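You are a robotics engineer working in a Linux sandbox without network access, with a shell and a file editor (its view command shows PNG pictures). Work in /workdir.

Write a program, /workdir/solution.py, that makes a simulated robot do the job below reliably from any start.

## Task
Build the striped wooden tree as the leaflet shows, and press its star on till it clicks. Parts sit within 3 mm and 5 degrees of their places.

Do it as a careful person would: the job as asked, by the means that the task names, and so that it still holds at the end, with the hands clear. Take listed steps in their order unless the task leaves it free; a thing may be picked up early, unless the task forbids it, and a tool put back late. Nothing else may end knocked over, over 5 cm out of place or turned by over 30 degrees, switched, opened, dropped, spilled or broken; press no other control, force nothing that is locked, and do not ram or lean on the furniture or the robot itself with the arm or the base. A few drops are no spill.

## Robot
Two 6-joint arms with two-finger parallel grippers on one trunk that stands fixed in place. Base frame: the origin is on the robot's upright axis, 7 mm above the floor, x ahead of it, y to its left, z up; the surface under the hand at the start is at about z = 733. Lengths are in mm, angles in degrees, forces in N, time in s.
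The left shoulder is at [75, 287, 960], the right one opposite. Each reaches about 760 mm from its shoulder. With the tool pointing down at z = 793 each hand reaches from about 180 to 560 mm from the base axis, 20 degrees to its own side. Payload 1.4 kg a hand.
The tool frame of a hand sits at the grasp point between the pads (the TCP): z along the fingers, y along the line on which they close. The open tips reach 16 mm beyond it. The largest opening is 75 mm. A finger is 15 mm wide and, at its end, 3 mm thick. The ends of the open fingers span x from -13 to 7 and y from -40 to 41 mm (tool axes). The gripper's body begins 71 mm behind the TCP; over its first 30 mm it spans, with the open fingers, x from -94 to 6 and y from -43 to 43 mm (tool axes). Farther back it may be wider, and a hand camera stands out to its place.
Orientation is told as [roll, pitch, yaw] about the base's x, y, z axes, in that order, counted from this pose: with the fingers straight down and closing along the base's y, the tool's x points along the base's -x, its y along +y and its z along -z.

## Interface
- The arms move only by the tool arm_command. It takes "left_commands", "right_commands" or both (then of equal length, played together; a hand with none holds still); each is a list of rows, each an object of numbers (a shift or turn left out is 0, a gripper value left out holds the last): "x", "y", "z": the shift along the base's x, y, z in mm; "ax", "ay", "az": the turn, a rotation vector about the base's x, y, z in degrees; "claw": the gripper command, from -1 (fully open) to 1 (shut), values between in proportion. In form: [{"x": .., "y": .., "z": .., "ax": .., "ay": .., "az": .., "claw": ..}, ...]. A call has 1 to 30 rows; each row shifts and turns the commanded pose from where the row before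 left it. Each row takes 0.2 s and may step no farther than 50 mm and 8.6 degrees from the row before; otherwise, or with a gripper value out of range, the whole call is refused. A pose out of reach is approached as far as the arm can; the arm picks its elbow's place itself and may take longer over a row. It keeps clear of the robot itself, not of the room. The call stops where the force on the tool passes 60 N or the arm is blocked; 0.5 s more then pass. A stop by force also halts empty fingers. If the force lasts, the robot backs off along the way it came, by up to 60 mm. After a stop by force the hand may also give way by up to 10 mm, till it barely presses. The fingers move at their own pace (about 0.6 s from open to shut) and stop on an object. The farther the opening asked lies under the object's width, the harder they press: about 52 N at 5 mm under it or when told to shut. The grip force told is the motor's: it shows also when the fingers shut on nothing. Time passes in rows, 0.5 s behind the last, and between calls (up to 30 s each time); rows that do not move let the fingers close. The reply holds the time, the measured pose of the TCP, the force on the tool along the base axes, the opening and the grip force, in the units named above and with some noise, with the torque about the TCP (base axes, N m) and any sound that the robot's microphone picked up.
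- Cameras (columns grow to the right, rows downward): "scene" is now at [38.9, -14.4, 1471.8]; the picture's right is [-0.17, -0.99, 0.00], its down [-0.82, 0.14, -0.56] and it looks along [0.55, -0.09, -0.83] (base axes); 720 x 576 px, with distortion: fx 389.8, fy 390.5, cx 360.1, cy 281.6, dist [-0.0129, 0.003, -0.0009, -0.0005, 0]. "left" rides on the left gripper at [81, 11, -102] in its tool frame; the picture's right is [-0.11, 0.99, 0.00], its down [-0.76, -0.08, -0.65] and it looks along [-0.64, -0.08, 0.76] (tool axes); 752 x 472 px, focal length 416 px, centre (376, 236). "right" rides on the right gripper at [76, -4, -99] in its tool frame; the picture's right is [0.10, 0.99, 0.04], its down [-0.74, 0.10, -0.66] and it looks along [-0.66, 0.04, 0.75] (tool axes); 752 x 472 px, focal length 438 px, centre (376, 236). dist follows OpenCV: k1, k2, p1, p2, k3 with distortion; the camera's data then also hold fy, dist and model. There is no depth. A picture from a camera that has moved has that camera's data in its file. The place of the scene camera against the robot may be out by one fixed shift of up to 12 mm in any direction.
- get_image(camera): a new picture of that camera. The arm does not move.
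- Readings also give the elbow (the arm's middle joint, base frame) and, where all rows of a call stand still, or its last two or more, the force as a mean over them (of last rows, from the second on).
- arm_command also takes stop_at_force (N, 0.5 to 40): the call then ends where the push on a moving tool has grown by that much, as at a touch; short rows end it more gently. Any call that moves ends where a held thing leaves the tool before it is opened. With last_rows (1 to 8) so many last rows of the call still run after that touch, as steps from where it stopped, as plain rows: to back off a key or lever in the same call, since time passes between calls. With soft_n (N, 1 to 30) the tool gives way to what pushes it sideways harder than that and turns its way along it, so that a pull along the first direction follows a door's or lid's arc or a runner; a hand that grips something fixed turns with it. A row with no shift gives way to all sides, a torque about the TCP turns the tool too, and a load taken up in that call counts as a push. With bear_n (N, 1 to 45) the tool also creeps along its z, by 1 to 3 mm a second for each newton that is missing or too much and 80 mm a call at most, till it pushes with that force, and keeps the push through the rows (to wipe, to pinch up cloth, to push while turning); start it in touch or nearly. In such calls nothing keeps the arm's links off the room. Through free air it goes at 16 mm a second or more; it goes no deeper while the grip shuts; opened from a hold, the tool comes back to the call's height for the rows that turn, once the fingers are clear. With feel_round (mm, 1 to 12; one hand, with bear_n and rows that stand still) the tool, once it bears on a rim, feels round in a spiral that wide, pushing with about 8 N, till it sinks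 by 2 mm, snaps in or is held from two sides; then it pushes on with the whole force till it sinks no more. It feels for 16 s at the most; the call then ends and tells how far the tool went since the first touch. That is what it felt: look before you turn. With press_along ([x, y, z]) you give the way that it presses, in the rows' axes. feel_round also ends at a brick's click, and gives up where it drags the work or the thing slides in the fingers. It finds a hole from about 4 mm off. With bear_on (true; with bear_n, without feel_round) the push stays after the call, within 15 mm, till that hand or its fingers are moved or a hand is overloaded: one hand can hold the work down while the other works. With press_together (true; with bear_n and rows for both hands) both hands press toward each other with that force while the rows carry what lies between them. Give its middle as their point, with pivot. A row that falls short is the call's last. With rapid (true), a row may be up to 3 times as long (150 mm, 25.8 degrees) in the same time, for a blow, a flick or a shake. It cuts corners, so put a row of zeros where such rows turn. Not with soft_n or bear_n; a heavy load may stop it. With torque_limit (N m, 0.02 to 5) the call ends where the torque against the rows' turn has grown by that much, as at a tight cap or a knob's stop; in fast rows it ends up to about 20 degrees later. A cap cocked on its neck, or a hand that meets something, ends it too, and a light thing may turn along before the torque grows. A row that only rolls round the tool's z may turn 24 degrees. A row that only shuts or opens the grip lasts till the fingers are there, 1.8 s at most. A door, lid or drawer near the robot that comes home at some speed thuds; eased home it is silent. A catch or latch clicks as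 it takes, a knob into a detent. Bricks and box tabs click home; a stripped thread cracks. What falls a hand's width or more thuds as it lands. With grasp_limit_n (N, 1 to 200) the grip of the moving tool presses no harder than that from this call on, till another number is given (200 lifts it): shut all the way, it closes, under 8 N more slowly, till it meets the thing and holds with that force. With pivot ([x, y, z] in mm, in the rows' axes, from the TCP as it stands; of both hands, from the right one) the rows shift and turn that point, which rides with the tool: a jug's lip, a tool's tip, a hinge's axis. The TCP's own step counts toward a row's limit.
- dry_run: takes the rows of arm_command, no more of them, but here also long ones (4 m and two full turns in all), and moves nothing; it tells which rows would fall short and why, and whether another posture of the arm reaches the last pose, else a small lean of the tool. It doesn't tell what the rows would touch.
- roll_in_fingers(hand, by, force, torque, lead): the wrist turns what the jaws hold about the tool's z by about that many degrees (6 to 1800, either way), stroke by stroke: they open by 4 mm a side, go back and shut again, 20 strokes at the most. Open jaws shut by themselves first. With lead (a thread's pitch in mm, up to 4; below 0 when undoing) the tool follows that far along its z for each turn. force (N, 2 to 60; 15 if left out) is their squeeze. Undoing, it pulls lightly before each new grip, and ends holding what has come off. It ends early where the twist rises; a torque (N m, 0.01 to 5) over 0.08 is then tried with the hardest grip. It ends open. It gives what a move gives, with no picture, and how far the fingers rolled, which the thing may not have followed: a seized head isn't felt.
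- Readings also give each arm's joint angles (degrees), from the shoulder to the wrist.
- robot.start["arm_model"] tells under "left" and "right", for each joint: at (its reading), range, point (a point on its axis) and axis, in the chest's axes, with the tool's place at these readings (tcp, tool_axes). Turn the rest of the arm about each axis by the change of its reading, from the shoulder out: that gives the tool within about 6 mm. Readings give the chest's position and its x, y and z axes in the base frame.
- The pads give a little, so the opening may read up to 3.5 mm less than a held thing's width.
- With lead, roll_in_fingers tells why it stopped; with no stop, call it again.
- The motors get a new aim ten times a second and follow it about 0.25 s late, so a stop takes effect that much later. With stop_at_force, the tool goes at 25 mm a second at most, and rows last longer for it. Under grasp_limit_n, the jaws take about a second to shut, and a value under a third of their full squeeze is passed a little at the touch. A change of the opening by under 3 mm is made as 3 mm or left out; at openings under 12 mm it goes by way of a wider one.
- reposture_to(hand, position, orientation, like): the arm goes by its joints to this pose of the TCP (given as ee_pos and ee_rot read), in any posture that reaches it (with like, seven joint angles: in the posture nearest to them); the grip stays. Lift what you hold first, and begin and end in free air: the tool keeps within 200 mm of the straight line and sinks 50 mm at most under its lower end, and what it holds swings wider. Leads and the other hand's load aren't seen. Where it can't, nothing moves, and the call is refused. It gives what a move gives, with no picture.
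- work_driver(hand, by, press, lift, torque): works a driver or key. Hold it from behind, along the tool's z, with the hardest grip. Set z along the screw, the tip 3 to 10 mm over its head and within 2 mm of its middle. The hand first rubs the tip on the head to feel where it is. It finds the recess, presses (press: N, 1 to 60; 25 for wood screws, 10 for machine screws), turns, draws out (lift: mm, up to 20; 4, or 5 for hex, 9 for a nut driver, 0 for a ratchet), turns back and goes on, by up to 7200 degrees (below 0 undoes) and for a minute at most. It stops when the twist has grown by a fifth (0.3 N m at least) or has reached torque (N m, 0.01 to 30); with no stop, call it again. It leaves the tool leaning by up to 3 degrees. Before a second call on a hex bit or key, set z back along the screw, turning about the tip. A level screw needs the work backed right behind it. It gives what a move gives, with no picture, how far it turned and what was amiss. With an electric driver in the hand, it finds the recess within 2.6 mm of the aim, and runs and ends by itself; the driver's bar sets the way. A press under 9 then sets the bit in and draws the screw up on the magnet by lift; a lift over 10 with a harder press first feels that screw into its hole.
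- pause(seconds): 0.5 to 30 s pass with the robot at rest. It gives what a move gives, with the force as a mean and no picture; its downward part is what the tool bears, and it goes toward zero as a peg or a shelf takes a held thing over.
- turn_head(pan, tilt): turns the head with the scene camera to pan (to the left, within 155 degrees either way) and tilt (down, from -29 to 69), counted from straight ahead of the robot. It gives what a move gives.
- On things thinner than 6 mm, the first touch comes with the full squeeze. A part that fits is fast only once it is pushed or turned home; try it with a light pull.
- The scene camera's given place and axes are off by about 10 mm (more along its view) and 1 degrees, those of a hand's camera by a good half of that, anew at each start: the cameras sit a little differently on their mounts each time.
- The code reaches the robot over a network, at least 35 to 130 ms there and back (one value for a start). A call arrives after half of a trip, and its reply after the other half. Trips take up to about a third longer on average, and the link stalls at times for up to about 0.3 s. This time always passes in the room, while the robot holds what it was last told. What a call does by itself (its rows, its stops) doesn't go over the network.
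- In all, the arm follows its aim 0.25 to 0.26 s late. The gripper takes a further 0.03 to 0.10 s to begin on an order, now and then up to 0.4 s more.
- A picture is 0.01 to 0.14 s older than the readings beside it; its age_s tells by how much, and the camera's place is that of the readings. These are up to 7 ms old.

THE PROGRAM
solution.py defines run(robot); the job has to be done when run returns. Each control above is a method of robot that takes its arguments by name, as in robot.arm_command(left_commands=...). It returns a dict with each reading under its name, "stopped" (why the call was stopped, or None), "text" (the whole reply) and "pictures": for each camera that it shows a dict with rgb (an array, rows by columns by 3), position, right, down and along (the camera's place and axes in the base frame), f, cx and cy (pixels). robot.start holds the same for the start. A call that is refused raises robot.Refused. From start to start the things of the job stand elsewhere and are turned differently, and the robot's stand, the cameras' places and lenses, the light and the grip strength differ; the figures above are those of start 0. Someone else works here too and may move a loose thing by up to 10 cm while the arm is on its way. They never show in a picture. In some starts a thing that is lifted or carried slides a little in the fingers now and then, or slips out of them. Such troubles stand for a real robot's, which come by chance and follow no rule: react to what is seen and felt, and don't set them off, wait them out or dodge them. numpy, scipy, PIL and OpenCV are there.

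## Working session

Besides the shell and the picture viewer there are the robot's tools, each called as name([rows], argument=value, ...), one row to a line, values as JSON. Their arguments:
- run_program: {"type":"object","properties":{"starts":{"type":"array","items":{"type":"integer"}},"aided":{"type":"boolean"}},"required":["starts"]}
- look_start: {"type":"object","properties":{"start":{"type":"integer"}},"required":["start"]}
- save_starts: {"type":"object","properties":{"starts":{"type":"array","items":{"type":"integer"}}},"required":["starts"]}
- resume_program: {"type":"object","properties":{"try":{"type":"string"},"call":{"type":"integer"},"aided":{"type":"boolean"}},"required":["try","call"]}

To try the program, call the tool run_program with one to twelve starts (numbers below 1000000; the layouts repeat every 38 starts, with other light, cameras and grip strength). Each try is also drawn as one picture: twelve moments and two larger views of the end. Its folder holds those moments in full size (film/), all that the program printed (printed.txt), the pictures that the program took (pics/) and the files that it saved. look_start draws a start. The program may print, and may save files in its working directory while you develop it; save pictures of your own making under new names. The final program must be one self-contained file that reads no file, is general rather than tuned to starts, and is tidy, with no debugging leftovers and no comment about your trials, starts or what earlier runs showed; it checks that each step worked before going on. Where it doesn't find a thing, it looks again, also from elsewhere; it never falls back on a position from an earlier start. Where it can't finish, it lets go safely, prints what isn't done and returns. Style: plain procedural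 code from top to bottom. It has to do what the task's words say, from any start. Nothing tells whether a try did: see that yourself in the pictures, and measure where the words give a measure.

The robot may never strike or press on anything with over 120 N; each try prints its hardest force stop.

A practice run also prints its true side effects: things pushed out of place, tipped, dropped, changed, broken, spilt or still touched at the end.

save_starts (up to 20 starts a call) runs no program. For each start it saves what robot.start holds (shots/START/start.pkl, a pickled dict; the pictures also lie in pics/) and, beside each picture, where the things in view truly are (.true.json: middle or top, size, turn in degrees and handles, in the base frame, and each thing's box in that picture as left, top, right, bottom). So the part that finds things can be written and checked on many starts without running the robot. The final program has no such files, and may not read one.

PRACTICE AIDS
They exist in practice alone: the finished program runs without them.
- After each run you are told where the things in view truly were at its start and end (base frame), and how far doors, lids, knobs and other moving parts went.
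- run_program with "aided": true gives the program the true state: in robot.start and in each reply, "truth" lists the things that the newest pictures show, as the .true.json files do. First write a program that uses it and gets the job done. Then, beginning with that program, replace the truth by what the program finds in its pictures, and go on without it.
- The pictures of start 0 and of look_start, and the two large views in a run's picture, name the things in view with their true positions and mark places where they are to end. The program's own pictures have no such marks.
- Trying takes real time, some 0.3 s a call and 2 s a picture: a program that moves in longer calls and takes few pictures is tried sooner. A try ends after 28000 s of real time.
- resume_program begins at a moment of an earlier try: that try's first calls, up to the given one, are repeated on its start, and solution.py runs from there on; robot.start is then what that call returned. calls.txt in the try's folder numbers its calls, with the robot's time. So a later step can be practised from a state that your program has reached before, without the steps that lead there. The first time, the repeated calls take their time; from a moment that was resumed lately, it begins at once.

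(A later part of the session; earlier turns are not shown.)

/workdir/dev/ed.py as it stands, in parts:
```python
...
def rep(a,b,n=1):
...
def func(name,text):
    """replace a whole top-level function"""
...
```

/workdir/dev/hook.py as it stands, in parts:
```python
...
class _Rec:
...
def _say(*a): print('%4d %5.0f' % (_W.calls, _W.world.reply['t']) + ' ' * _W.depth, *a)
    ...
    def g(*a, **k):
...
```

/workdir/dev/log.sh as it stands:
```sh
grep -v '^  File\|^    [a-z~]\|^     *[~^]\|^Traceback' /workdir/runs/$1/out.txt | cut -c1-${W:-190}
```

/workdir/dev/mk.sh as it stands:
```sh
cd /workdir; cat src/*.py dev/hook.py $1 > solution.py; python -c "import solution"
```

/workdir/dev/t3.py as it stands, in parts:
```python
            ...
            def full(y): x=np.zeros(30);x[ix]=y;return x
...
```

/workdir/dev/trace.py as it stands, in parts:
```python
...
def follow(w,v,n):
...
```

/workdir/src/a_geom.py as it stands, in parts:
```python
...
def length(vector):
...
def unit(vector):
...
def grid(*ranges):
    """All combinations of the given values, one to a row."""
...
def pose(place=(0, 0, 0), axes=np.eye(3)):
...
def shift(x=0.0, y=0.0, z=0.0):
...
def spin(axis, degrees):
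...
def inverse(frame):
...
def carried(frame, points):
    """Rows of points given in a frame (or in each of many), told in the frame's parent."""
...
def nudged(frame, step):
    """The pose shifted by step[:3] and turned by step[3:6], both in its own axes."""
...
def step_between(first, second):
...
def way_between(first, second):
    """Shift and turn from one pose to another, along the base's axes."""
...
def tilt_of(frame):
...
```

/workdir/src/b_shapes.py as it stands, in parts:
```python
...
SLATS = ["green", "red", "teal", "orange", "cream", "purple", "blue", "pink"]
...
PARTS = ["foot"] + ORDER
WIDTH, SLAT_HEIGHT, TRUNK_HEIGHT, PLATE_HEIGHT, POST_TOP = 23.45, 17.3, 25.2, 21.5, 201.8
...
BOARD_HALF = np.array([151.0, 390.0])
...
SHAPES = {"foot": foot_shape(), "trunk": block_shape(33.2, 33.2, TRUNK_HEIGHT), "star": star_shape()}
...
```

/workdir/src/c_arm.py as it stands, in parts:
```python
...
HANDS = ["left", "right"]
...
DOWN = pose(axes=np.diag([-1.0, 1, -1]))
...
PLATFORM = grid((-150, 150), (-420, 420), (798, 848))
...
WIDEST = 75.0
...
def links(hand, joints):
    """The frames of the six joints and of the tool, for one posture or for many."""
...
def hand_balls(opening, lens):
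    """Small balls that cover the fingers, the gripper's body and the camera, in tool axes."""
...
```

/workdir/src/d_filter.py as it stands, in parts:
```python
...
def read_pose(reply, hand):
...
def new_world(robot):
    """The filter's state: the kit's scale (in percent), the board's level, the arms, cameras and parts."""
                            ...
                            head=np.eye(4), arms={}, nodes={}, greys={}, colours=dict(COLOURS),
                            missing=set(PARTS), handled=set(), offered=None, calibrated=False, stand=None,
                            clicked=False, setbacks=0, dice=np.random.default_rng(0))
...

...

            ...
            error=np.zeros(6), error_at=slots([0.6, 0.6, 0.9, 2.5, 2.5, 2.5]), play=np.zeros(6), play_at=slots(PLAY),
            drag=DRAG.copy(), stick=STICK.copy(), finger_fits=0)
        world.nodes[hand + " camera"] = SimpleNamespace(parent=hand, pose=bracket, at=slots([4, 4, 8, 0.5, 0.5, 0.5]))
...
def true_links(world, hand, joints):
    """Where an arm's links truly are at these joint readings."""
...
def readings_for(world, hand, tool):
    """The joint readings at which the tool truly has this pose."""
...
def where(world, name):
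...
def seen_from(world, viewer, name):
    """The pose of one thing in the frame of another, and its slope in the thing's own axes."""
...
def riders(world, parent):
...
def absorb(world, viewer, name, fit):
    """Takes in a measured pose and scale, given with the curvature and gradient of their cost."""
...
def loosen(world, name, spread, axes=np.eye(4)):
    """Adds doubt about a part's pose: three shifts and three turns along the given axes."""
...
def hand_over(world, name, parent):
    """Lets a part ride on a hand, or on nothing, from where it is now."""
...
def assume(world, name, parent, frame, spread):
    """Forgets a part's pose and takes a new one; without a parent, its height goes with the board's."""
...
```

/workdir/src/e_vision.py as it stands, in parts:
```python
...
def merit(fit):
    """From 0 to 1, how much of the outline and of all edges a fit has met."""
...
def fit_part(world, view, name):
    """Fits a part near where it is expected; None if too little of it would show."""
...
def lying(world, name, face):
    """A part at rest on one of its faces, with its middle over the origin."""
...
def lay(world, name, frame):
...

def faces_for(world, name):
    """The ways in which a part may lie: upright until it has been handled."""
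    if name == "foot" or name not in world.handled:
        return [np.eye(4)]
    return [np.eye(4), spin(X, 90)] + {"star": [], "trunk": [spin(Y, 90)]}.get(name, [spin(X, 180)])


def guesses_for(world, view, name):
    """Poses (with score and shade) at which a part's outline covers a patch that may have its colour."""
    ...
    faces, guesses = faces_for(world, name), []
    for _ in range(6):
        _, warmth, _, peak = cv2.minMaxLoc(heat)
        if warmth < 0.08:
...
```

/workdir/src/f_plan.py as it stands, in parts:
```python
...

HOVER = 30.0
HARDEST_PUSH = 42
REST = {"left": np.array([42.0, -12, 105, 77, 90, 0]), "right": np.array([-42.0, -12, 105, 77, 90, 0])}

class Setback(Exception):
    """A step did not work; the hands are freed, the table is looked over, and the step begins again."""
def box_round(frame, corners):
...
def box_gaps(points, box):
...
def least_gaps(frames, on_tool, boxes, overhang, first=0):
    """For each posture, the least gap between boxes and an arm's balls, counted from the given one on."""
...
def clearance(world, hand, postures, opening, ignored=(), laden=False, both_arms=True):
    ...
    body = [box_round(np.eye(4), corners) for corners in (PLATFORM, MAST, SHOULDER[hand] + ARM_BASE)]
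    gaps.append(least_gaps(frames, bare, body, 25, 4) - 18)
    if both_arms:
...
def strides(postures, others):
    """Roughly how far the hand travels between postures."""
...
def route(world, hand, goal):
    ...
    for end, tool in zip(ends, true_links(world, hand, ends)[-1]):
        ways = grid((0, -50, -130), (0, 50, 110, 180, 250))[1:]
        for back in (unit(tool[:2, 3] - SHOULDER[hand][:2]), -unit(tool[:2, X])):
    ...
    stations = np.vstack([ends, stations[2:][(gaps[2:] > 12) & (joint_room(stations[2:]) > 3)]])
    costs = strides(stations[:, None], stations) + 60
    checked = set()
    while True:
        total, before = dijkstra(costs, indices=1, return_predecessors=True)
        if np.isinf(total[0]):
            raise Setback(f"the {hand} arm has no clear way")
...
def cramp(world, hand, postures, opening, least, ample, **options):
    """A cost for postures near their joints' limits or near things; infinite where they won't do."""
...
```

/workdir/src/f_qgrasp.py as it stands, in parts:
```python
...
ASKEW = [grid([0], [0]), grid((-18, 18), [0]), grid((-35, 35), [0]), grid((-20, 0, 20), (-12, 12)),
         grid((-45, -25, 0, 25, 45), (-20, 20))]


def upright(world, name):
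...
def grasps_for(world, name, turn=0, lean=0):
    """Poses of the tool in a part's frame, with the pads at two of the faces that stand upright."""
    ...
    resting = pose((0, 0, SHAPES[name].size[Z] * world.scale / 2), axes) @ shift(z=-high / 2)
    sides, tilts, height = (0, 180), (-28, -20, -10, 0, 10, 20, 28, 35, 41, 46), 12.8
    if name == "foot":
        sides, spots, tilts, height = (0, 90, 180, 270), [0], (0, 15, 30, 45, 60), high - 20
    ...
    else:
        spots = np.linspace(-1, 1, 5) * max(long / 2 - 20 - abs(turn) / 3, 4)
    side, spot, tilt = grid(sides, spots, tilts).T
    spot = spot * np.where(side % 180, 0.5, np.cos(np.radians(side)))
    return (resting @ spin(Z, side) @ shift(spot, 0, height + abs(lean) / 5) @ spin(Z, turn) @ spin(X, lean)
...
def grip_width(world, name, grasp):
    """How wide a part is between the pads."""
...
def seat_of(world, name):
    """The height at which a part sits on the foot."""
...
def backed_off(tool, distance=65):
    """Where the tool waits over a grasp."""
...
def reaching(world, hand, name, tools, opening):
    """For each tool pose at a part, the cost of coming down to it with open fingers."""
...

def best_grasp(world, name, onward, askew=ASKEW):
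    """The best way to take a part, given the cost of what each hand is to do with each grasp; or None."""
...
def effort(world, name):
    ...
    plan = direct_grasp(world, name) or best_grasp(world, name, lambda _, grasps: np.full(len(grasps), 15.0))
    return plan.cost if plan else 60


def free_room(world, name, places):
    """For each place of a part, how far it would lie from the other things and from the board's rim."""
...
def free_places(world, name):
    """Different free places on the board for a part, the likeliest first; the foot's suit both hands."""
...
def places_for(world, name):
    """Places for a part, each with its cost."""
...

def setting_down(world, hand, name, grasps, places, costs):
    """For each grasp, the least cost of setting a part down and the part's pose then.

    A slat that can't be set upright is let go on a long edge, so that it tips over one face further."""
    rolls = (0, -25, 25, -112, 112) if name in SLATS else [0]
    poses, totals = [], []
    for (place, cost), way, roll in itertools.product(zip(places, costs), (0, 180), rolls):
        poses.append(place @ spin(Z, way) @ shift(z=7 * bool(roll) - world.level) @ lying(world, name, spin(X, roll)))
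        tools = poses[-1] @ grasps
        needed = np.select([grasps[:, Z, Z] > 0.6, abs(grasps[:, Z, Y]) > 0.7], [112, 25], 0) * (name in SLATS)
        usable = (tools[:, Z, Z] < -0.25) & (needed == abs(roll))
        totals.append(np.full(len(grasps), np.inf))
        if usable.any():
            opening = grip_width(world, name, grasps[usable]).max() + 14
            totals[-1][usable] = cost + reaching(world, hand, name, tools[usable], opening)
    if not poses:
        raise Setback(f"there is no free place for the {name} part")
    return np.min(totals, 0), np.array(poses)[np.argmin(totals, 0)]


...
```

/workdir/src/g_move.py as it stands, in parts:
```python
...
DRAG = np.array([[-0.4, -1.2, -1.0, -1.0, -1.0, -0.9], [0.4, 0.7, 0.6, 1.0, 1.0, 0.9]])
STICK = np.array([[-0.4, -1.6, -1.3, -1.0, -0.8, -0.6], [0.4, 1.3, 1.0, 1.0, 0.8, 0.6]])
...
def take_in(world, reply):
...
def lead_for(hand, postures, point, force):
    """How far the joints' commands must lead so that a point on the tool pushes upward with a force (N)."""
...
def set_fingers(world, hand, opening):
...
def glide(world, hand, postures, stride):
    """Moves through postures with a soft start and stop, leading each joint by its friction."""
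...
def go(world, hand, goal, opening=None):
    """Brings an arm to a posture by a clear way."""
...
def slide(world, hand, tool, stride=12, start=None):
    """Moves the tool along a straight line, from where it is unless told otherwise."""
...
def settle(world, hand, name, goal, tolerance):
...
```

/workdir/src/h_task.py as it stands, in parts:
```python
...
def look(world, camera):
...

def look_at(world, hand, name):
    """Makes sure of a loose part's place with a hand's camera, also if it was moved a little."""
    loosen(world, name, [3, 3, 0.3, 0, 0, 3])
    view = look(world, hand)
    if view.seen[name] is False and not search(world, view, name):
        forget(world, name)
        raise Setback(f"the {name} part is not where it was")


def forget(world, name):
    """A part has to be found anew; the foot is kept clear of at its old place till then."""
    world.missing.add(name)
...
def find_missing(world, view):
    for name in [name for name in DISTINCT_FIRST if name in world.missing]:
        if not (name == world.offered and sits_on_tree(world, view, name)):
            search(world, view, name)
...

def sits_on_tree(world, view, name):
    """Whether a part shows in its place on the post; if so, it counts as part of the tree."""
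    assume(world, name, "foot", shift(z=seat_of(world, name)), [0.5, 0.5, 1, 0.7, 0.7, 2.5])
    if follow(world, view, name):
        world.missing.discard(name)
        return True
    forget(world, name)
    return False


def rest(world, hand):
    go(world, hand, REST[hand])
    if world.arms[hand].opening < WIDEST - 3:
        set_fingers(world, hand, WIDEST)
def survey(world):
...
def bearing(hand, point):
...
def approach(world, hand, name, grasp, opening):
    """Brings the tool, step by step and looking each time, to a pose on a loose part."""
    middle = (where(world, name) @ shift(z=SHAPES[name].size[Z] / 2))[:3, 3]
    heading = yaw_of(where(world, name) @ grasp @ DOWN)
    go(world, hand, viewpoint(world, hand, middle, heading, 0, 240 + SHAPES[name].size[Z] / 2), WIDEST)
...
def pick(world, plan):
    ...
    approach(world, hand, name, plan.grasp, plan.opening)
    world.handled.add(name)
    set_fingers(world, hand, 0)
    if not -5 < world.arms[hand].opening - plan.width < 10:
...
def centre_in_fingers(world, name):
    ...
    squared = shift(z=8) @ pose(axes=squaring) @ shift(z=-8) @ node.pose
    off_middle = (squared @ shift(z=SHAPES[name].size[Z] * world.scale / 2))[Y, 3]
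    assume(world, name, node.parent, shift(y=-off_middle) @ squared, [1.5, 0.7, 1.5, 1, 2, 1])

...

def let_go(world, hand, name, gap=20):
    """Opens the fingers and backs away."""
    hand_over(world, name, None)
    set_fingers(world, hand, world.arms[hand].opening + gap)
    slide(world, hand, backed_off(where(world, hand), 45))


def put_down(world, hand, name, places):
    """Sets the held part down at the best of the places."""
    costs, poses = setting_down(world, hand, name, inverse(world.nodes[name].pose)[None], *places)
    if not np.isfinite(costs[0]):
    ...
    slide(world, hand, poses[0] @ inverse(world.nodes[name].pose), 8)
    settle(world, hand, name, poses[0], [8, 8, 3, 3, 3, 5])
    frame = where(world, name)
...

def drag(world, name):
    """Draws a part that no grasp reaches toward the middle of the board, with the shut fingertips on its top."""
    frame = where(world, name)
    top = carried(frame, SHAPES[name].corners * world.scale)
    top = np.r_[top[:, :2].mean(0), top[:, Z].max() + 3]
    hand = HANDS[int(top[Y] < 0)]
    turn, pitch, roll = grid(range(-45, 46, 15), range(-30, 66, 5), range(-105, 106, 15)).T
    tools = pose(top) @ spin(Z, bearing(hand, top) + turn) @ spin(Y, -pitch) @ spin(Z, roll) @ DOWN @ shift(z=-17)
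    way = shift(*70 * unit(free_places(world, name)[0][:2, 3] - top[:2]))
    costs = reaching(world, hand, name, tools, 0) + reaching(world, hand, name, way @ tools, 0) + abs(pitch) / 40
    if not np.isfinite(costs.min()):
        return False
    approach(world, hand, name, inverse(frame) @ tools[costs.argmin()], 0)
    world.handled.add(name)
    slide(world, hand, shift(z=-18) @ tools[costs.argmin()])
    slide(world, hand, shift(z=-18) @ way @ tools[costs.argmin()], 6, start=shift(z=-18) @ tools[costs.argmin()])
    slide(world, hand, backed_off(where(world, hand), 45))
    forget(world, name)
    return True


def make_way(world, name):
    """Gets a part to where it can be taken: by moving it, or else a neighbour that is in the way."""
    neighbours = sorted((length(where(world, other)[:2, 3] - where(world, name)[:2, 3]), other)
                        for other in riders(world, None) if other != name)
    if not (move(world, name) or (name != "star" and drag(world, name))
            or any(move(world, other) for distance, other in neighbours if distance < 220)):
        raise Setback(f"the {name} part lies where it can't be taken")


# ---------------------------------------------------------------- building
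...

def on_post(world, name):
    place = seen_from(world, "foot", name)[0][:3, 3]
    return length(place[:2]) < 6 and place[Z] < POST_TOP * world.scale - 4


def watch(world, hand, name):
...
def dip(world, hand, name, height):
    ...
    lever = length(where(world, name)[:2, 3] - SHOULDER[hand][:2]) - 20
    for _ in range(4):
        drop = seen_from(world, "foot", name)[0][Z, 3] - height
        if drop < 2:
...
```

```bash
cd /workdir && python - <<'E'
exec(open('/workdir/dev/ed.py').read())
rep("drag=DRAG.copy(), stick=STICK.copy(), finger_fits=0)","drag=DRAG.copy(), stick=STICK.copy(), finger_fits=0, adrift=False)")
rep("missing=set(PARTS), handled=set(),","missing=set(PARTS), doubted=set(),")
func('send','''
def regain_aim(world, hand):
    """After a row fell short, the commanded pose is known only roughly; this sets it to the measured one."""
    arm, reply = world.arms[hand], world.reply
    with contextlib.suppress(world.robot.Refused):
        take_in(world, world.robot.reposture_to(hand=hand, position=reply[hand + "_ee_pos"],
                                                orientation=reply[hand + "_ee_rot"], like=reply[hand + "_joint angles"]))
        arm.aim, arm.adrift = read_pose(reply, hand), False


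def off_platform(world, hand, tools):
    """Commanded poses, shifted ahead where their lead would bring them too near the robot's platform."""
    balls = hand_balls(world.arms[hand].opening, world.nodes[hand + " camera"].pose)
    gaps = box_gaps(carried(tools, balls[:, :3]), box_round(np.eye(4), PLATFORM)) - balls[:, 3]
    return shift(np.maximum(BODY_MARGIN - 1 - gaps.min(1), 0)) @ tools


def send(world, hand, aims, opening=None):
    """Commands one posture to a row, bearing the weight of what is held. A call that ends early is a setback."""
    arm, aims, rows = world.arms[hand], np.array(aims), []
    if arm.adrift:
        regain_aim(world, hand)
    for name in [part for held in riders(world, hand) for part in [held] + riders(world, held)]:
        aims = aims + lead_for(hand, aims, seen_from(world, hand, name)[0][:3, 3], SHAPES[name].weight)
    for tool in off_platform(world, hand, links(hand, aims)[-1]):
        way, arm.aim = way_between(arm.aim, tool), tool
        count = int(max(length(way[:3]) / 48, length(way[3:]) / 8.3)) + 1
        rows += [dict(zip(("x", "y", "z", "ax", "ay", "az"), (way / count).tolist())) for _ in range(count)]
    if opening is not None:
        rows[0]["claw"] = float(np.clip(1 - 2 * opening / WIDEST, -1, 1))
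    for first in range(0, len(rows), 30):
        take_in(world, world.robot.arm_command(**{hand + "_commands": rows[first:first + 30]}))
        if world.reply["stopped"]:
            for each in HANDS:
                world.arms[each].aim = read_pose(world.reply, each)
            raise Setback(world.reply["stopped"].split(";")[0])
        if "out of reach" in world.reply["text"]:
            arm.aim, arm.adrift = read_pose(world.reply, hand), True
            raise Setback(f"the {hand} arm fell short")
''')
rep("HOVER = 30.0\n","HOVER = 30.0\nBODY_MARGIN = 18\n")
rep("least_gaps(frames, bare, body, 25, 4) - 18)","least_gaps(frames, bare, body, 25, 4) - BODY_MARGIN)")
# laden routes
rep("""    costs = strides(stations[:, None], stations) + 60
""","""    costs = strides(stations[:, None], stations) + 60
    if riders(world, hand):  # carry low and over the board
        places = carried(inverse(world.board), true_links(world, hand, stations)[-1][:, :3, 3])
        costs += 3 * length(np.maximum(abs(places) - [*BOARD_HALF - 40, places[:2, Z].max()], 0))
""")
rep("ways = grid((0, -50, -130), (0, 50, 110, 180, 250))[1:]","ways = grid((0, 50, -50, -130), (0, 50, 110, 185, 215, 260))[1:]")
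# faces
func('faces_for','''
def faces_for(world, name):
    """The ways in which a part may lie; the first search is for upright parts alone."""
    if name == "foot" or not (world.calibrated or world.setbacks):
        return [np.eye(4)]
    return [np.eye(4), spin(X, 90)] + {"star": [], "trunk": [spin(Y, 90)]}.get(name, [spin(X, 180)])
''')
func('search','''
def middle_of(world, name, frame):
    return (frame @ shift(z=SHAPES[name].size[Z] * world.scale / 2))[..., :3, 3]


def search(world, view, name):
    """Looks for a loose part anywhere on and about the board. From afar, the face it lies on stays in doubt."""
    node, afar = world.nodes[name], view.camera == "scene"
    before = node.parent, node.pose, world.cov.copy(), world.colours[name]
    was_at = np.inf if name in world.missing else middle_of(world, name, where(world, name))
    node.parent = None
    best, choice = 0, None
    for score, frame, colour in guesses_for(world, view, name):
        world.colours[name] = colour
        lay(world, name, frame)
        fit = fit_part(world, view, name)
        score += merit(fit) + 0.04 * (tilt_of(frame) < 1)
        if fit and fit.support > 0.6 and fit.share > 0.5 and score > best:
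            best, choice = score, (frame, colour, fit)
    if choice is None or (afar and length(middle_of(world, name, choice[0]) - was_at) < 5):
        node.parent, node.pose, world.cov, world.colours[name] = before
        return choice is not None
    frame, world.colours[name], fit = choice
    lay(world, name, frame)
    loosen(world, name, [50, 50, 0, 0, 0, 20])
    absorb(world, view.eye, name, fit)
    world.missing.discard(name)
    (world.doubted.add if afar and len(faces_for(world, name)) > 1 else world.doubted.discard)(name)
    return True
''')
func('look_at','''
def look_at(world, hand, name):
    """Makes sure of a loose part's place with a hand's camera, also if it was moved a little."""
    loosen(world, name, [3, 3, 0.3, 0, 0, 3])
    if name in world.doubted:
        forget(world, name)
    view = look(world, hand)
    if view.seen.get(name, False) is False and not search(world, view, name):
        forget(world, name)
        raise Setback(f"the {name} part is not where it was")
''')
rep("    world.handled.add(name)\n","",2)
rep("    middle = (where(world, name) @ shift(z=SHAPES[name].size[Z] / 2))[:3, 3]\n","    middle = middle_of(world, name, where(world, name))\n")
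rep("""    off_middle = (squared @ shift(z=SHAPES[name].size[Z] * world.scale / 2))[Y, 3]
    assume(world, name, node.parent, shift(y=-off_middle) @ squared, [1.5, 0.7, 1.5, 1, 2, 1])""",
"""    centred = shift(y=-middle_of(world, name, squared)[Y]) @ squared
    assume(world, name, node.parent, centred, [2.5, 0.7, 2, 1, 3, 1.3])""")
E
grep -n "handled" src/*.py
```

```text
(no output)
```

```bash
cd /workdir && python - <<'E'
exec(open('/workdir/dev/ed.py').read())
rep("""    sides, tilts, height = (0, 180), (-28, -20, -10, 0, 10, 20, 28, 35, 41, 46), 12.8
""","""    sides, tilts = (0, 180), (-28, -20, -10, 0, 10, 20, 28, 35, 41, 46)
""")
rep("""        spots = np.linspace(-1, 1, 5) * max(long / 2 - 20 - abs(turn) / 3, 4)
""","""        spots = np.linspace(-1, 1, 5) * max(long / 2 - 20 - abs(turn) / 3, 4)
        height = 12.5 if top[Z] > 0 else high - 1.5
""")
func('best_grasp','''
def swings_free(world, name, approaches, grasps):
    """Whether a part that is met askew touches nothing as the closing fingers turn it square."""
    frame, steps = where(world, name), [step_between(np.eye(4), swing) for swing in approaches @ inverse(grasps)]
    return np.all([free_room(world, name, np.array([nudged(frame, share * step) for step in steps]))[0] > 4
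                   for share in (0.4, 0.8, 1.15)], 0)


def best_grasp(world, name, onward, askew=ASKEW):
    """The best way to take a part, given the cost of what each hand is to do with each grasp; or None."""
    grasps = grasps_for(world, name)
    after = {hand: onward(hand, grasps) for hand in HANDS}
    for level, slants in enumerate(askew):
        plans = []
        for hand, (turn, lean) in itertools.product(HANDS, slants):
            usable = np.flatnonzero(np.isfinite(after[hand]))
            if len(usable):
                approaches = grasps_for(world, name, turn, lean)[usable]
                openings = np.minimum(grip_width(world, name, grasps[usable]) + 20 + abs(turn) / 2, WIDEST)
                costs = reaching(world, hand, name, where(world, name) @ approaches, openings.max())
                costs += after[hand][usable] + 3 * level
                if level and np.isfinite(costs).any():
                    costs[~swings_free(world, name, approaches, grasps[usable])] = np.inf
                i = costs.argmin()
                plans.append(SimpleNamespace(name=name, hand=hand, grasp=approaches[i], opening=openings[i],
                                             width=grip_width(world, name, grasps[usable[i]]), cost=costs[i]))
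        if any(np.isfinite(plan.cost) for plan in plans):
            return min(plans, key=lambda plan: plan.cost)
    return None
''')
rep("    return plan.cost if plan else 60\n","    return plan.cost if plan else HOPELESS\n")
rep("""         grid((-45, -25, 0, 25, 45), (-20, 20))]
""","""         grid((-45, -25, 0, 25, 45), (-20, 20))]
HOPELESS = 60
""")
func('setting_down','''
def setting_down(world, hand, name, grasps, places, costs):
    """For each grasp, the least cost of setting a part down and the part's pose then.

    A slat that can't be set upright is let go on a long edge, so that it tips over one face further."""
    needed = np.select([grasps[:, Z, Z] > 0.6, abs(grasps[:, Z, Y]) > 0.7], [113, 36], 0) * (name in SLATS)
    poses, totals = [], []
    for (place, cost), way, roll in itertools.product(zip(places, costs), (0, 180), {*needed, *-needed}):
        poses.append(place @ spin(Z, way) @ shift(z=-world.level) @ lying(world, name, spin(X, roll)))
        tools = poses[-1] @ grasps
        usable = (tools[:, Z, Z] < -0.25) & (needed == abs(roll))
        totals.append(np.full(len(grasps), np.inf))
        if usable.any():
            opening = grip_width(world, name, grasps[usable]).max() + (6 if roll else 14)
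            totals[-1][usable] = cost + reaching(world, hand, name, tools[usable], opening)
    if not poses:
        raise Setback(f"there is no free place for the {name} part")
    return np.min(totals, 0) + 6 * abs(grasps[:, X, Z]) * (needed > 0), np.array(poses)[np.argmin(totals, 0)]
''')
func('let_go','''
def let_go(world, hand, name, gap=20):
    """Opens the fingers and backs away; a finger that lies under the part is first drawn out lengthwise."""
    hand_over(world, name, None)
    set_fingers(world, hand, world.arms[hand].opening + gap)
    if abs(where(world, hand)[Z, Y]) > 0.5:
        slide(world, hand, where(world, hand) @ shift(z=-25), 5)
    slide(world, hand, backed_off(where(world, hand), 45))
''')
rep("settle(world, hand, name, poses[0], [8, 8, 3, 3, 3, 5])","settle(world, hand, name, poses[0], [8, 8, 2, 3, 3, 5])")
func('drag','''
def drag(world, name):
    """Draws a part that no grasp reaches over a free stretch, with the shut fingertips on its top."""
    frame = where(world, name)
    ways = [way for way in 70 * unit(free_places(world, name)[:, :2, 3] - frame[:2, 3])
            if free_room(world, name, shift(*np.outer(way, (0.3, 0.6, 0.9, 1.2))) @ frame)[0].min() > 10]
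    if not ways or (name == "star" and upright(world, name)):
        return False
    top = np.r_[middle_of(world, name, frame)[:2], carried(frame, SHAPES[name].corners * world.scale)[:, Z].max() + 3]
    hand, way = HANDS[int(top[Y] < 0)], shift(*ways[0])
    turn, pitch, roll = grid(range(-45, 46, 15), range(-30, 66, 5), range(-105, 106, 15)).T
    tools = pose(top) @ spin(Z, bearing(hand, top) + turn) @ spin(Y, -pitch) @ spin(Z, roll) @ DOWN @ shift(z=-17)
    costs = reaching(world, hand, name, tools, 0) + reaching(world, hand, name, way @ tools, 0) + abs(pitch) / 40
    if not np.isfinite(costs.min()):
        return False
    approach(world, hand, name, inverse(frame) @ tools[costs.argmin()], 0)
    pressing = shift(z=-18) @ tools[costs.argmin()]
    slide(world, hand, pressing)
    slide(world, hand, way @ pressing, 6, start=pressing)
    slide(world, hand, backed_off(where(world, hand), 45))
    forget(world, name)
    return True
''')
func('make_way','''
def make_way(world, name):
    """Gets a part to where it can be taken: by moving it, or else a neighbour that is in the way."""
    distances = {other: length(where(world, other)[:2, 3] - where(world, name)[:2, 3]) for other in riders(world, None)}
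    neighbours = [other for other in sorted(distances, key=distances.get)[1:] if distances[other] < 200]
    if not (move(world, name) or drag(world, name)
            or any(move(world, other, most) for most in (HOPELESS, np.inf) for other in neighbours)):
        raise Setback(f"the {name} part lies where it can't be taken")
''')
func('on_post','''
def on_post(world, name):
    place = seen_from(world, "foot", name)[0][:3, 3]
    return max(length(place[:2]), 2) < min(POST_TOP * world.scale - place[Z], 6)
''')
rep("""    for _ in range(4):
        drop =""","""    for _ in range(6):
        drop =""")
func('sits_on_tree','''
def sits_on_tree(world, view, name):
    """Whether a part shows in its place on the post. It is then part of the tree, the star only once it has clicked."""
    perched = name == "star" and not world.clicked
    assume(world, name, "foot", shift(z=seat_of(world, name) + 6 * perched), [0.5, 0.5, 1 + 3 * perched, 0.7, 0.7, 2.5])
    if not follow(world, view, name):
        forget(world, name)
        return False
    world.missing.discard(name)
    if perched:
        hand_over(world, name, None)
    return True
''')
E
cat > dev/x_drop.py <<'E'
def _run(robot):
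    w = new_world(robot); raise_arms(w); survey(w); calibrate(w)
    rng = np.random.default_rng(int(abs(robot.start['left_ee_pos'][0]) * 10))
    names = [n for n in [str(rng.choice(SLATS[:4])), str(rng.choice(SLATS[4:])), str(rng.choice(['star', 'trunk']))] if n not in w.missing]
    for name in names:
        w.setbacks = 0
        plan = best_grasp(w, name, lambda h, g: abs(g[:, X, Z]) * 10, ASKEW[:1])
        if not plan: continue
        pick(w, plan); h = plan.hand; g = inverse(w.nodes[name].pose)
        P = np.array([p @ shift(z=z) @ spin(Z, way) @ spin(X, roll) @ g for p in free_places(w, name)[:6] for way in (0, 180)
                      for roll, z in (((75, 50), (-75, 50)) if rng.random() < .6 else ((80, 110), (-80, 110)))])
        J = readings_for(w, h, P); c = cramp(w, h, J, 60, 8, 30, ignored=[name]) + np.arange(len(P)) / 10
        go(w, h, J[c.argmin()]); hand_over(w, name, None); set_fingers(w, h, 75)
        glide(w, h, [w.arms[h].joints * [1, 1, 1, 1, 0, 1] + [0, -8, 0, 0, 90, 0]], 40); forget(w, name)
        _say('=== DROPPED', name)
        for k in range(7):
            try:
                if w.setbacks: note_losses(w)
                survey(w)
                if any(riders(w, x) for x in HANDS): put_down(w, w.nodes[name].parent, name, places_for(w, name))
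                elif name in w.missing: scan(w, name)
                elif not upright(w, name): make_way(w, name)
                else: _say('=== UPRIGHT', name, k); break
            except Setback: w.setbacks += 1
    stand_clear(w)
E
sh dev/mk.sh dev/x_drop.py
```

```text
(no output)
```

run_program(starts=[3,5,7,9,11,13,19,22])

```text
start 3: the program ran to its end; ended at 131 s after 65 calls; force stops 0; side effects: st foot is still touched; st blue is still touched; picture: runs/024_start3/film.png
truly, at the start (base frame, mm): tree foot middle [491.0, 148.0, 840.0], turned 54.0 degrees; tree trunk middle [359.0, 128.0, 756.0], turned 68.0 degrees; green tree slat middle [393.0, 311.0, 752.0], turned -78.0 degrees; red tree slat middle [441.0, -226.0, 752.0], turned 12.0 degrees; teal tree slat middle [397.0, -51.0, 752.0], turned -77.0 degrees; orange tree slat middle [230.0, 136.0, 750.0], turned 99.0 degrees; cream tree slat middle [504.0, 293.0, 752.0], turned 4.0 degrees; purple tree slat middle [244.0, -135.0, 751.0], turned 106.0 degrees; blue tree slat middle [330.0, 266.0, 752.0], turned -66.0 degrees; pink tree slat middle [308.0, -232.0, 752.0], turned 79.0 degrees; tree star middle [317.0, 25.0, 775.0], turned 102.0 degrees; tree parts board middle [387.0, 95.0, 745.0], turned -88.0 degrees
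truly, at the end (base frame, mm): tree foot middle [508.0, 142.0, 843.0], turned 45.0 degrees; tree trunk middle [359.0, 128.0, 756.0], turned 68.0 degrees; green tree slat middle [393.0, 311.0, 752.0], turned -78.0 degrees; red tree slat middle [441.0, -226.0, 752.0], turned 12.0 degrees; teal tree slat middle [397.0, -51.0, 752.0], turned -77.0 degrees; orange tree slat middle [328.0, -199.0, 752.0], turned 82.0 degrees; cream tree slat middle [504.0, 293.0, 752.0], turned 4.0 degrees; purple tree slat middle [244.0, -135.0, 751.0], turned 106.0 degrees; blue tree slat middle [446.0, 382.0, 816.0], turned -159.0 degrees; pink tree slat middle [294.0, -228.0, 752.0], turned 69.0 degrees; tree star middle [317.0, 25.0, 775.0], turned 102.0 degrees; tree parts board middle [387.0, 95.0, 745.0], turned -88.0 degrees; tree leaflet middle [706.0, 190.0, 871.0], turned -93.0 degrees; painted t-shirt middle [552.0, 670.0, 770.0], its own corners (two of the hem, then the upper outer ends) [[631.0, 677.0, 739.0], [559.0, 667.0, 739.0], [500.0, 767.0, 739.0], [609.0, 595.0, 739.0]], the middle of its top edge [468.0, 690.0, 743.0], 20% lying open
<run_path>.Setback: the left arm fell short

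start 5: the program ran to its end; ended at 85 s after 45 calls; force stops 0; side effects: st red is still touched; picture: runs/024_start5/film.png
truly, at the start (base frame, mm): tree foot middle [515.0, -63.0, 850.0], turned 22.0 degrees; tree trunk middle [490.0, 81.0, 763.0], turned -145.0 degrees; green tree slat middle [376.0, -227.0, 759.0], turned -169.0 degrees; red tree slat middle [510.0, 262.0, 759.0], turned -103.0 degrees; teal tree slat middle [585.0, -292.0, 759.0], turned -165.0 degrees; orange tree slat middle [377.0, 250.0, 759.0], turned -100.0 degrees; cream tree slat middle [582.0, 198.0, 759.0], turned -56.0 degrees; purple tree slat middle [528.0, -195.0, 759.0], turned -27.0 degrees; blue tree slat middle [329.0, 275.0, 759.0], turned 70.0 degrees; pink tree slat middle [310.0, -345.0, 759.0], turned 0.0 degrees; tree star middle [363.0, -84.0, 783.0], turned 86.0 degrees; tree parts board middle [450.0, 6.0, 752.0], turned -94.0 degrees
truly, at the end (base frame, mm): tree foot middle [515.0, -63.0, 850.0], turned 22.0 degrees; tree trunk middle [490.0, 81.0, 763.0], turned -145.0 degrees; green tree slat middle [376.0, -227.0, 759.0], turned -169.0 degrees; red tree slat middle [393.0, 240.0, 1047.0], turned -42.0 degrees; teal tree slat middle [585.0, -292.0, 759.0], turned -165.0 degrees; orange tree slat middle [377.0, 250.0, 759.0], turned -100.0 degrees; cream tree slat middle [582.0, 198.0, 759.0], turned -56.0 degrees; purple tree slat middle [528.0, -195.0, 759.0], turned -27.0 degrees; blue tree slat middle [329.0, 275.0, 759.0], turned 70.0 degrees; pink tree slat middle [310.0, -345.0, 759.0], turned 0.0 degrees; tree star middle [363.0, -84.0, 783.0], turned 86.0 degrees; tree parts board middle [450.0, 6.0, 752.0],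 turned -94.0 degrees
<run_path>.Setback: the left arm fell short

start 7: the program ran to its end; ended at 80 s after 45 calls; force stops 0; side effects: st teal is still touched; picture: runs/024_start7/film.png
truly, at the start (base frame, mm): tree foot middle [490.0, 79.0, 838.0], turned 46.0 degrees; tree trunk middle [366.0, 143.0, 753.0], turned -9.0 degrees; green tree slat middle [460.0, 258.0, 749.0], turned -80.0 degrees; red tree slat middle [571.0, -262.0, 749.0], turned -27.0 degrees; teal tree slat middle [348.0, -117.0, 749.0], turned -34.0 degrees; orange tree slat middle [284.0, 59.0, 749.0], turned -79.0 degrees; cream tree slat middle [521.0, 264.0, 749.0], turned 105.0 degrees; purple tree slat middle [536.0, -131.0, 749.0], turned -69.0 degrees; blue tree slat middle [289.0, 238.0, 749.0], turned -105.0 degrees; pink tree slat middle [539.0, -57.0, 749.0], turned 76.0 degrees; tree star middle [338.0, -45.0, 772.0], turned 108.0 degrees; tree parts board middle [427.0, 39.0, 742.0], turned -86.0 degrees; tree leaflet middle [730.0, 92.0, 867.0], turned -79.0 degrees
truly, at the end (base frame, mm): tree foot middle [490.0, 79.0, 838.0], turned 46.0 degrees; tree trunk middle [366.0, 143.0, 753.0], turned -9.0 degrees; green tree slat middle [460.0, 258.0, 749.0], turned -80.0 degrees; red tree slat middle [571.0, -262.0, 749.0], turned -27.0 degrees; teal tree slat middle [390.0, -133.0, 805.0], turned -136.0 degrees; orange tree slat middle [284.0, 59.0, 749.0], turned -79.0 degrees; cream tree slat middle [521.0, 264.0, 749.0], turned 105.0 degrees; purple tree slat middle [536.0, -131.0, 749.0], turned -69.0 degrees; blue tree slat middle [289.0, 238.0, 749.0], turned -105.0 degrees; pink tree slat middle [539.0, -57.0, 749.0], turned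 76.0 degrees; tree star middle [338.0, -45.0, 772.0], turned 108.0 degrees; tree parts board middle [427.0, 39.0, 742.0], turned -86.0 degrees; tree leaflet middle [730.0, 92.0, 867.0], turned -79.0 degrees; painted t-shirt middle [537.0, 628.0, 767.0], its own corners (two of the hem, then the upper outer ends) [[615.0, 640.0, 736.0], [544.0, 625.0, 736.0], [478.0, 721.0, 736.0], [599.0, 557.0, 736.0]], the middle of its top edge [451.0, 641.0, 740.0], 20% lying open
<run_path>.Setback: the right arm fell short

start 9: the program ran to its end; ended at 113 s after 60 calls; force stops 0; side effects: st blue is still touched; picture: runs/024_start9/film.png
truly, at the start (base frame, mm): tree foot middle [471.0, 87.0, 843.0], turned 55.0 degrees; tree trunk middle [338.0, 121.0, 754.0], turned -98.0 degrees; green tree slat middle [482.0, -72.0, 750.0], turned 164.0 degrees; red tree slat middle [429.0, 256.0, 750.0], turned 127.0 degrees; teal tree slat middle [537.0, -205.0, 750.0], turned 109.0 degrees; orange tree slat middle [277.0, 256.0, 750.0], turned 123.0 degrees; cream tree slat middle [522.0, 305.0, 750.0], turned -74.0 degrees; purple tree slat middle [364.0, -307.0, 750.0], turned 147.0 degrees; blue tree slat middle [345.0, 328.0, 750.0], turned 100.0 degrees; pink tree slat middle [445.0, -200.0, 750.0], turned -126.0 degrees; tree star middle [344.0, -65.0, 775.0], turned 111.0 degrees; tree parts board middle [424.0, 56.0, 743.0], turned -82.0 degrees; tree leaflet middle [708.0, 53.0, 868.0], turned -82.0 degrees
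truly, at the end (base frame, mm): tree foot middle [468.0, 44.0, 843.0], turned 55.0 degrees; tree trunk middle [334.0, 77.0, 754.0], turned -98.0 degrees; green tree slat middle [480.0, -115.0, 750.0], turned 164.0 degrees; red tree slat middle [397.0, 354.0, 750.0], turned 169.0 degrees; teal tree slat middle [536.0, -247.0, 750.0], turned 110.0 degrees; orange tree slat middle [272.0, 212.0, 750.0], turned 123.0 degrees; cream tree slat middle [517.0, 263.0, 750.0], turned -73.0 degrees; purple tree slat middle [364.0, -350.0, 750.0], turned 147.0 degrees; blue tree slat middle [340.0, 285.0, 799.0], turned 101.0 degrees; pink tree slat middle [443.0, -243.0, 750.0], turned -125.0 degrees; tree star middle [342.0, -108.0, 775.0], turned 112.0 degrees; tree parts board middle [421.0, 12.0, 743.0], turned -81.0 degrees; painted t-shirt middle [523.0, 646.0, 767.0], its own corners (two of the hem, then the upper outer ends) [[601.0, 662.0, 737.0], [531.0, 643.0, 737.0], [461.0, 737.0, 737.0], [588.0, 578.0, 737.0]], the middle of its top edge [437.0, 657.0, 741.0], 20% lying open; tree leaflet middle [708.0, 53.0, 868.0], turned -82.0 degrees
<run_path>.Setback: the left arm has no clear way

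start 11: the program ran to its end; ended at 80 s after 44 calls; force stops 0; side effects: st teal is still touched; st purple is still touched; picture: runs/024_start11/film.png
truly, at the start (base frame, mm): tree foot middle [442.0, -127.0, 858.0], turned 5.0 degrees; tree trunk middle [284.0, -173.0, 768.0], turned -137.0 degrees; green tree slat middle [431.0, 112.0, 764.0], turned -115.0 degrees; red tree slat middle [297.0, -319.0, 764.0], turned -117.0 degrees; teal tree slat middle [454.0, -433.0, 764.0], turned 72.0 degrees; orange tree slat middle [263.0, 47.0, 764.0], turned -92.0 degrees; cream tree slat middle [518.0, 31.0, 764.0], turned -64.0 degrees; purple tree slat middle [434.0, -239.0, 764.0], turned -126.0 degrees; blue tree slat middle [281.0, 182.0, 764.0], turned -82.0 degrees; pink tree slat middle [358.0, -418.0, 764.0], turned -136.0 degrees; tree star middle [268.0, -242.0, 789.0], turned 74.0 degrees; tree parts board middle [354.0, -155.0, 757.0], turned -100.0 degrees; tree leaflet middle [682.0, -189.0, 882.0], turned -104.0 degrees
truly, at the end (base frame, mm): tree foot middle [431.0, -81.0, 858.0], turned -20.0 degrees; tree trunk middle [284.0, -173.0, 768.0], turned -137.0 degrees; green tree slat middle [431.0, 112.0, 764.0], turned -115.0 degrees; red tree slat middle [297.0, -319.0, 764.0], turned -117.0 degrees; teal tree slat middle [355.0, -77.0, 815.0], turned 42.0 degrees; orange tree slat middle [263.0, 47.0, 764.0], turned -92.0 degrees; cream tree slat middle [518.0, 31.0, 764.0], turned -64.0 degrees; purple tree slat middle [426.0, -231.0, 764.0], turned -124.0 degrees; blue tree slat middle [281.0, 182.0, 764.0], turned -82.0 degrees; pink tree slat middle [358.0, -418.0, 764.0], turned -136.0 degrees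; tree star middle [268.0, -242.0, 789.0], turned 74.0 degrees; tree parts board middle [354.0, -155.0, 757.0], turned -100.0 degrees; tree leaflet middle [682.0, -189.0, 882.0], turned -104.0 degrees
<run_path>.Setback: stopped in row 19 (right hand): the arm was blocked (forearm on something outside)

start 13: the program ran to its end; ended at 84 s after 43 calls; force stops 0; side effects: st orange is still touched; picture: runs/024_start13/film.png
truly, at the start (base frame, mm): tree foot middle [477.0, -56.0, 845.0], turned 179.0 degrees; tree trunk middle [347.0, -47.0, 755.0], turned -74.0 degrees; green tree slat middle [478.0, 217.0, 752.0], turned -67.0 degrees; red tree slat middle [495.0, -346.0, 752.0], turned -72.0 degrees; teal tree slat middle [487.0, -182.0, 752.0], turned 14.0 degrees; orange tree slat middle [317.0, 253.0, 752.0], turned -102.0 degrees; cream tree slat middle [564.0, 118.0, 752.0], turned -106.0 degrees; purple tree slat middle [309.0, -343.0, 752.0], turned -91.0 degrees; blue tree slat middle [411.0, 178.0, 752.0], turned 59.0 degrees; pink tree slat middle [302.0, -129.0, 752.0], turned -137.0 degrees; tree star middle [350.0, -163.0, 776.0], turned -94.0 degrees; tree parts board middle [431.0, -48.0, 744.0], turned -92.0 degrees
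truly, at the end (base frame, mm): tree foot middle [477.0, -56.0, 845.0], turned 179.0 degrees; tree trunk middle [347.0, -47.0, 755.0], turned -74.0 degrees; green tree slat middle [478.0, 217.0, 752.0], turned -67.0 degrees; red tree slat middle [495.0, -346.0, 752.0], turned -72.0 degrees; teal tree slat middle [487.0, -182.0, 752.0], turned 14.0 degrees; orange tree slat middle [242.0, 80.0, 1023.0], turned 143.0 degrees; purple tree slat middle [309.0, -343.0, 752.0], turned -91.0 degrees; blue tree slat middle [411.0, 178.0, 752.0], turned 59.0 degrees; pink tree slat middle [302.0, -129.0, 752.0], turned -137.0 degrees; tree star middle [350.0, -163.0, 776.0], turned -94.0 degrees; tree parts board middle [431.0, -48.0, 744.0], turned -92.0 degrees
<run_path>.Setback: the left arm fell short

start 19: the program ran to its end; ended at 331 s after 158 calls; force stops 0; side effects: none; picture: runs/024_start19/film.png
truly, at the start (base frame, mm): tree foot middle [474.0, 109.0, 835.0], turned 18.0 degrees; tree trunk middle [306.0, 147.0, 749.0], turned -24.0 degrees; green tree slat middle [522.0, -269.0, 745.0], turned -178.0 degrees; red tree slat middle [356.0, 300.0, 745.0], turned 116.0 degrees; teal tree slat middle [484.0, -115.0, 745.0], turned -42.0 degrees; orange tree slat middle [294.0, 31.0, 745.0], turned 70.0 degrees; cream tree slat middle [475.0, 288.0, 745.0], turned 99.0 degrees; purple tree slat middle [318.0, -187.0, 745.0], turned -128.0 degrees; blue tree slat middle [319.0, 269.0, 745.0], turned -53.0 degrees; pink tree slat middle [547.0, -9.0, 745.0], turned 33.0 degrees; tree star middle [352.0, -89.0, 769.0], turned 110.0 degrees; tree parts board middle [405.0, 46.0, 738.0], turned -76.0 degrees
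truly, at the end (base frame, mm): tree foot middle [478.0, 168.0, 835.0], turned 18.0 degrees; tree trunk middle [310.0, 206.0, 749.0], turned -24.0 degrees; green tree slat middle [525.0, -211.0, 745.0], turned -178.0 degrees; red tree slat middle [430.0, -151.0, 745.0], turned -168.0 degrees; teal tree slat middle [488.0, -56.0, 745.0], turned -42.0 degrees; orange tree slat middle [298.0, 90.0, 745.0], turned 70.0 degrees; cream tree slat middle [396.0, 255.0, 745.0], turned -164.0 degrees; purple tree slat middle [321.0, -128.0, 745.0], turned -128.0 degrees; blue tree slat middle [323.0, 328.0, 745.0], turned -53.0 degrees; pink tree slat middle [551.0, 49.0, 745.0], turned 33.0 degrees; tree star middle [411.0, 421.0, 769.0], turned -161.0 degrees; painted t-shirt middle [446.0, 644.0, 763.0], its own corners (two of the hem, then the upper outer ends) [[522.0, 667.0, 732.0], [454.0, 642.0, 732.0], [375.0, 728.0, 732.0], [518.0, 582.0, 732.0]], the middle of its top edge [359.0, 646.0, 736.0], 20% lying open
 158   331 === UPRIGHT star 4

start 22: the program ran to its end; ended at 120 s after 62 calls; force stops 0; side effects: st pink is still touched; picture: runs/024_start22/film.png
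truly, at the start (base frame, mm): tree foot middle [507.0, 58.0, 857.0], turned -13.0 degrees; tree trunk middle [375.0, 15.0, 768.0], turned 3.0 degrees; green tree slat middle [384.0, -374.0, 764.0], turned 155.0 degrees; red tree slat middle [454.0, -225.0, 764.0], turned -36.0 degrees; teal tree slat middle [464.0, 205.0, 764.0], turned -83.0 degrees; orange tree slat middle [288.0, 255.0, 764.0], turned 161.0 degrees; cream tree slat middle [415.0, 253.0, 764.0], turned 83.0 degrees; purple tree slat middle [308.0, -188.0, 764.0], turned -80.0 degrees; blue tree slat middle [289.0, 65.0, 764.0], turned 113.0 degrees; pink tree slat middle [398.0, -133.0, 764.0], turned 55.0 degrees; tree star middle [314.0, -82.0, 788.0], turned 92.0 degrees; tree parts board middle [400.0, -20.0, 757.0], turned -98.0 degrees; tree leaflet middle [684.0, -30.0, 882.0], turned -101.0 degrees
truly, at the end (base frame, mm): tree foot middle [507.0, 58.0, 857.0], turned -13.0 degrees; tree trunk middle [375.0, 14.0, 768.0], turned 3.0 degrees; red tree slat middle [454.0, -225.0, 764.0], turned -36.0 degrees; teal tree slat middle [530.0, 320.0, 764.0], turned 152.0 degrees; orange tree slat middle [288.0, 255.0, 764.0], turned 161.0 degrees; cream tree slat middle [415.0, 253.0, 764.0], turned 83.0 degrees; purple tree slat middle [308.0, -188.0, 764.0], turned -80.0 degrees; blue tree slat middle [289.0, 65.0, 764.0], turned 113.0 degrees; pink tree slat middle [398.0, -117.0, 792.0], turned 53.0 degrees; tree star middle [314.0, -82.0, 788.0], turned 92.0 degrees; tree parts board middle [401.0, -20.0, 757.0], turned -98.0 degrees; tree leaflet middle [684.0, -30.0, 882.0], turned -101.0 degrees
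<run_path>.Setback: the right arm fell short
```

```bash
cd /workdir; sh dev/mk.sh; for s in 3 5 7 9 11 13 19 22; do echo == $s; sh dev/log.sh 024_start$s | grep 'SETB\|Error\|===\|drag\|scan\|search.*True' | sed 's/array//; s/  */ /g' | cut -c1-110; done
```

```text
== 3
 48 96 === DROPPED orange
 52 107 search scene pink True (([ 296.5, -229.3, 737.3]), 70, 1)
 52 107 search scene orange True (([ 330.4, -199.4, 737. ]), 83, 2)
 52 107 === UPRIGHT orange 0
 65 131 SETBACK the left arm fell short
== 5
 45 85 SETBACK the left arm fell short
== 7
 45 80 SETBACK the right arm fell short
== 9
 45 87 === DROPPED red
 47 91 search scene foot True (([466.2, 51.2, 739.6]), 55, 0)
 47 91 search scene trunk True (([331.5, 84.2, 739.6]), 83, 0)
 47 91 search scene green True (([ 476.1, -109.8, 739.6]), 164, 3)
 47 91 search scene teal True (([ 532.6, -240.7, 739.6]), 110, 1)
 47 91 search scene orange True (([270.6, 220. , 739.5]), 123, 1)
 47 91 search scene cream True (([515.2, 268.6, 739.7]), 106, 2)
 47 91 search scene purple True (([ 360. , -344.6, 739.5]), 148, 1)
 47 91 search scene blue True (([339. , 292.7, 739.6]), 100, 1)
 47 91 search scene pink True (([ 440.3, -237.6, 739.6]), 55, 1)
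 47 91 search scene star True (([ 339.2, -101.2, 739.6]), 112, 0)
 47 91 search scene red True (([395.3, 361.5, 739.5]), 169, 2)
 47 91 === UPRIGHT red 0
 50 99 search left blue True (([339. , 292.1, 739.5]), 100, 1)
 60 112 SETBACK the left arm has no clear way
== 11
 44 80 SETBACK stopped in row 19 (right hand): the arm was blocked (forearm on something outside)
== 13
 43 84 SETBACK the left arm fell short
== 19
 47 105 === DROPPED red
 51 116 search scene red True (([ 410.4, -138.8, 740.7]), -16, 90)
 54 123 search right red True (([ 411.4, -138.1, 740.1]), -16, 90)
 73 155 search scene red True (([ 430.1, -208.9, 729.2]), 12, 1)
 73 155 === UPRIGHT red 1
 90 189 === DROPPED cream
 92 193 search scene foot True (([481.6, 169.1, 729.3]), 18, 0)
 92 193 search scene trunk True (([312.8, 206.8, 729.3]), 155, 0)
 92 193 search scene green True (([ 528.6, -209.9, 729.3]), 2, 0)
 92 193 search scene red True (([ 433.7, -150.4, 729.4]), 12, 0)
 92 193 search scene teal True (([491. , -55.2, 729.3]), 138, 1)
 92 193 search scene orange True (([304.2, 89.2, 729.2]), 70, 10)
 92 193 search scene purple True (([ 324.9, -128.7, 729.3]), 52, 1)
 92 193 search scene blue True (([325.5, 329. , 729.3]), 126, 0)
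 92 193 search scene pink True (([554.4, 50.6, 729.3]), 32, 1)
 92 193 search scene star True (([359.3, -29.9, 729.3]), 110, 0)
 92 193 search scene cream True (([398.3, 258.1, 729.3]), 17, 5)
 92 193 === UPRIGHT cream 0
 96 204 search right star True (([360. , -31. , 728.4]), 110, 0)
 111 232 === DROPPED star
 113 238 search scene star True (([491.9, 41.8, 734.7]), -86, 90)
 117 247 search left star True (([491.8, 42.3, 734.7]), -85, 90)
 125 259 SETBACK the star part does not sit in the fingers as it should
 130 270 SETBACK the star part does not sit in the fingers as it should
 131 271 SETBACK stopped in row 3 (left hand): the held thing left the tool
 137 284 search scene star True (([395.3, 40.3, 733.7]), -105, 90)
 140 291 search left star True (([395.6, 40. , 733.4]), -105, 90)
 158 331 === UPRIGHT star 4
== 22
 47 93 === DROPPED teal
 49 98 search scene teal True (([530.2, 321.1, 748.6]), 151, 1)
 49 98 === UPRIGHT teal 0
 62 120 SETBACK the right arm fell short
```

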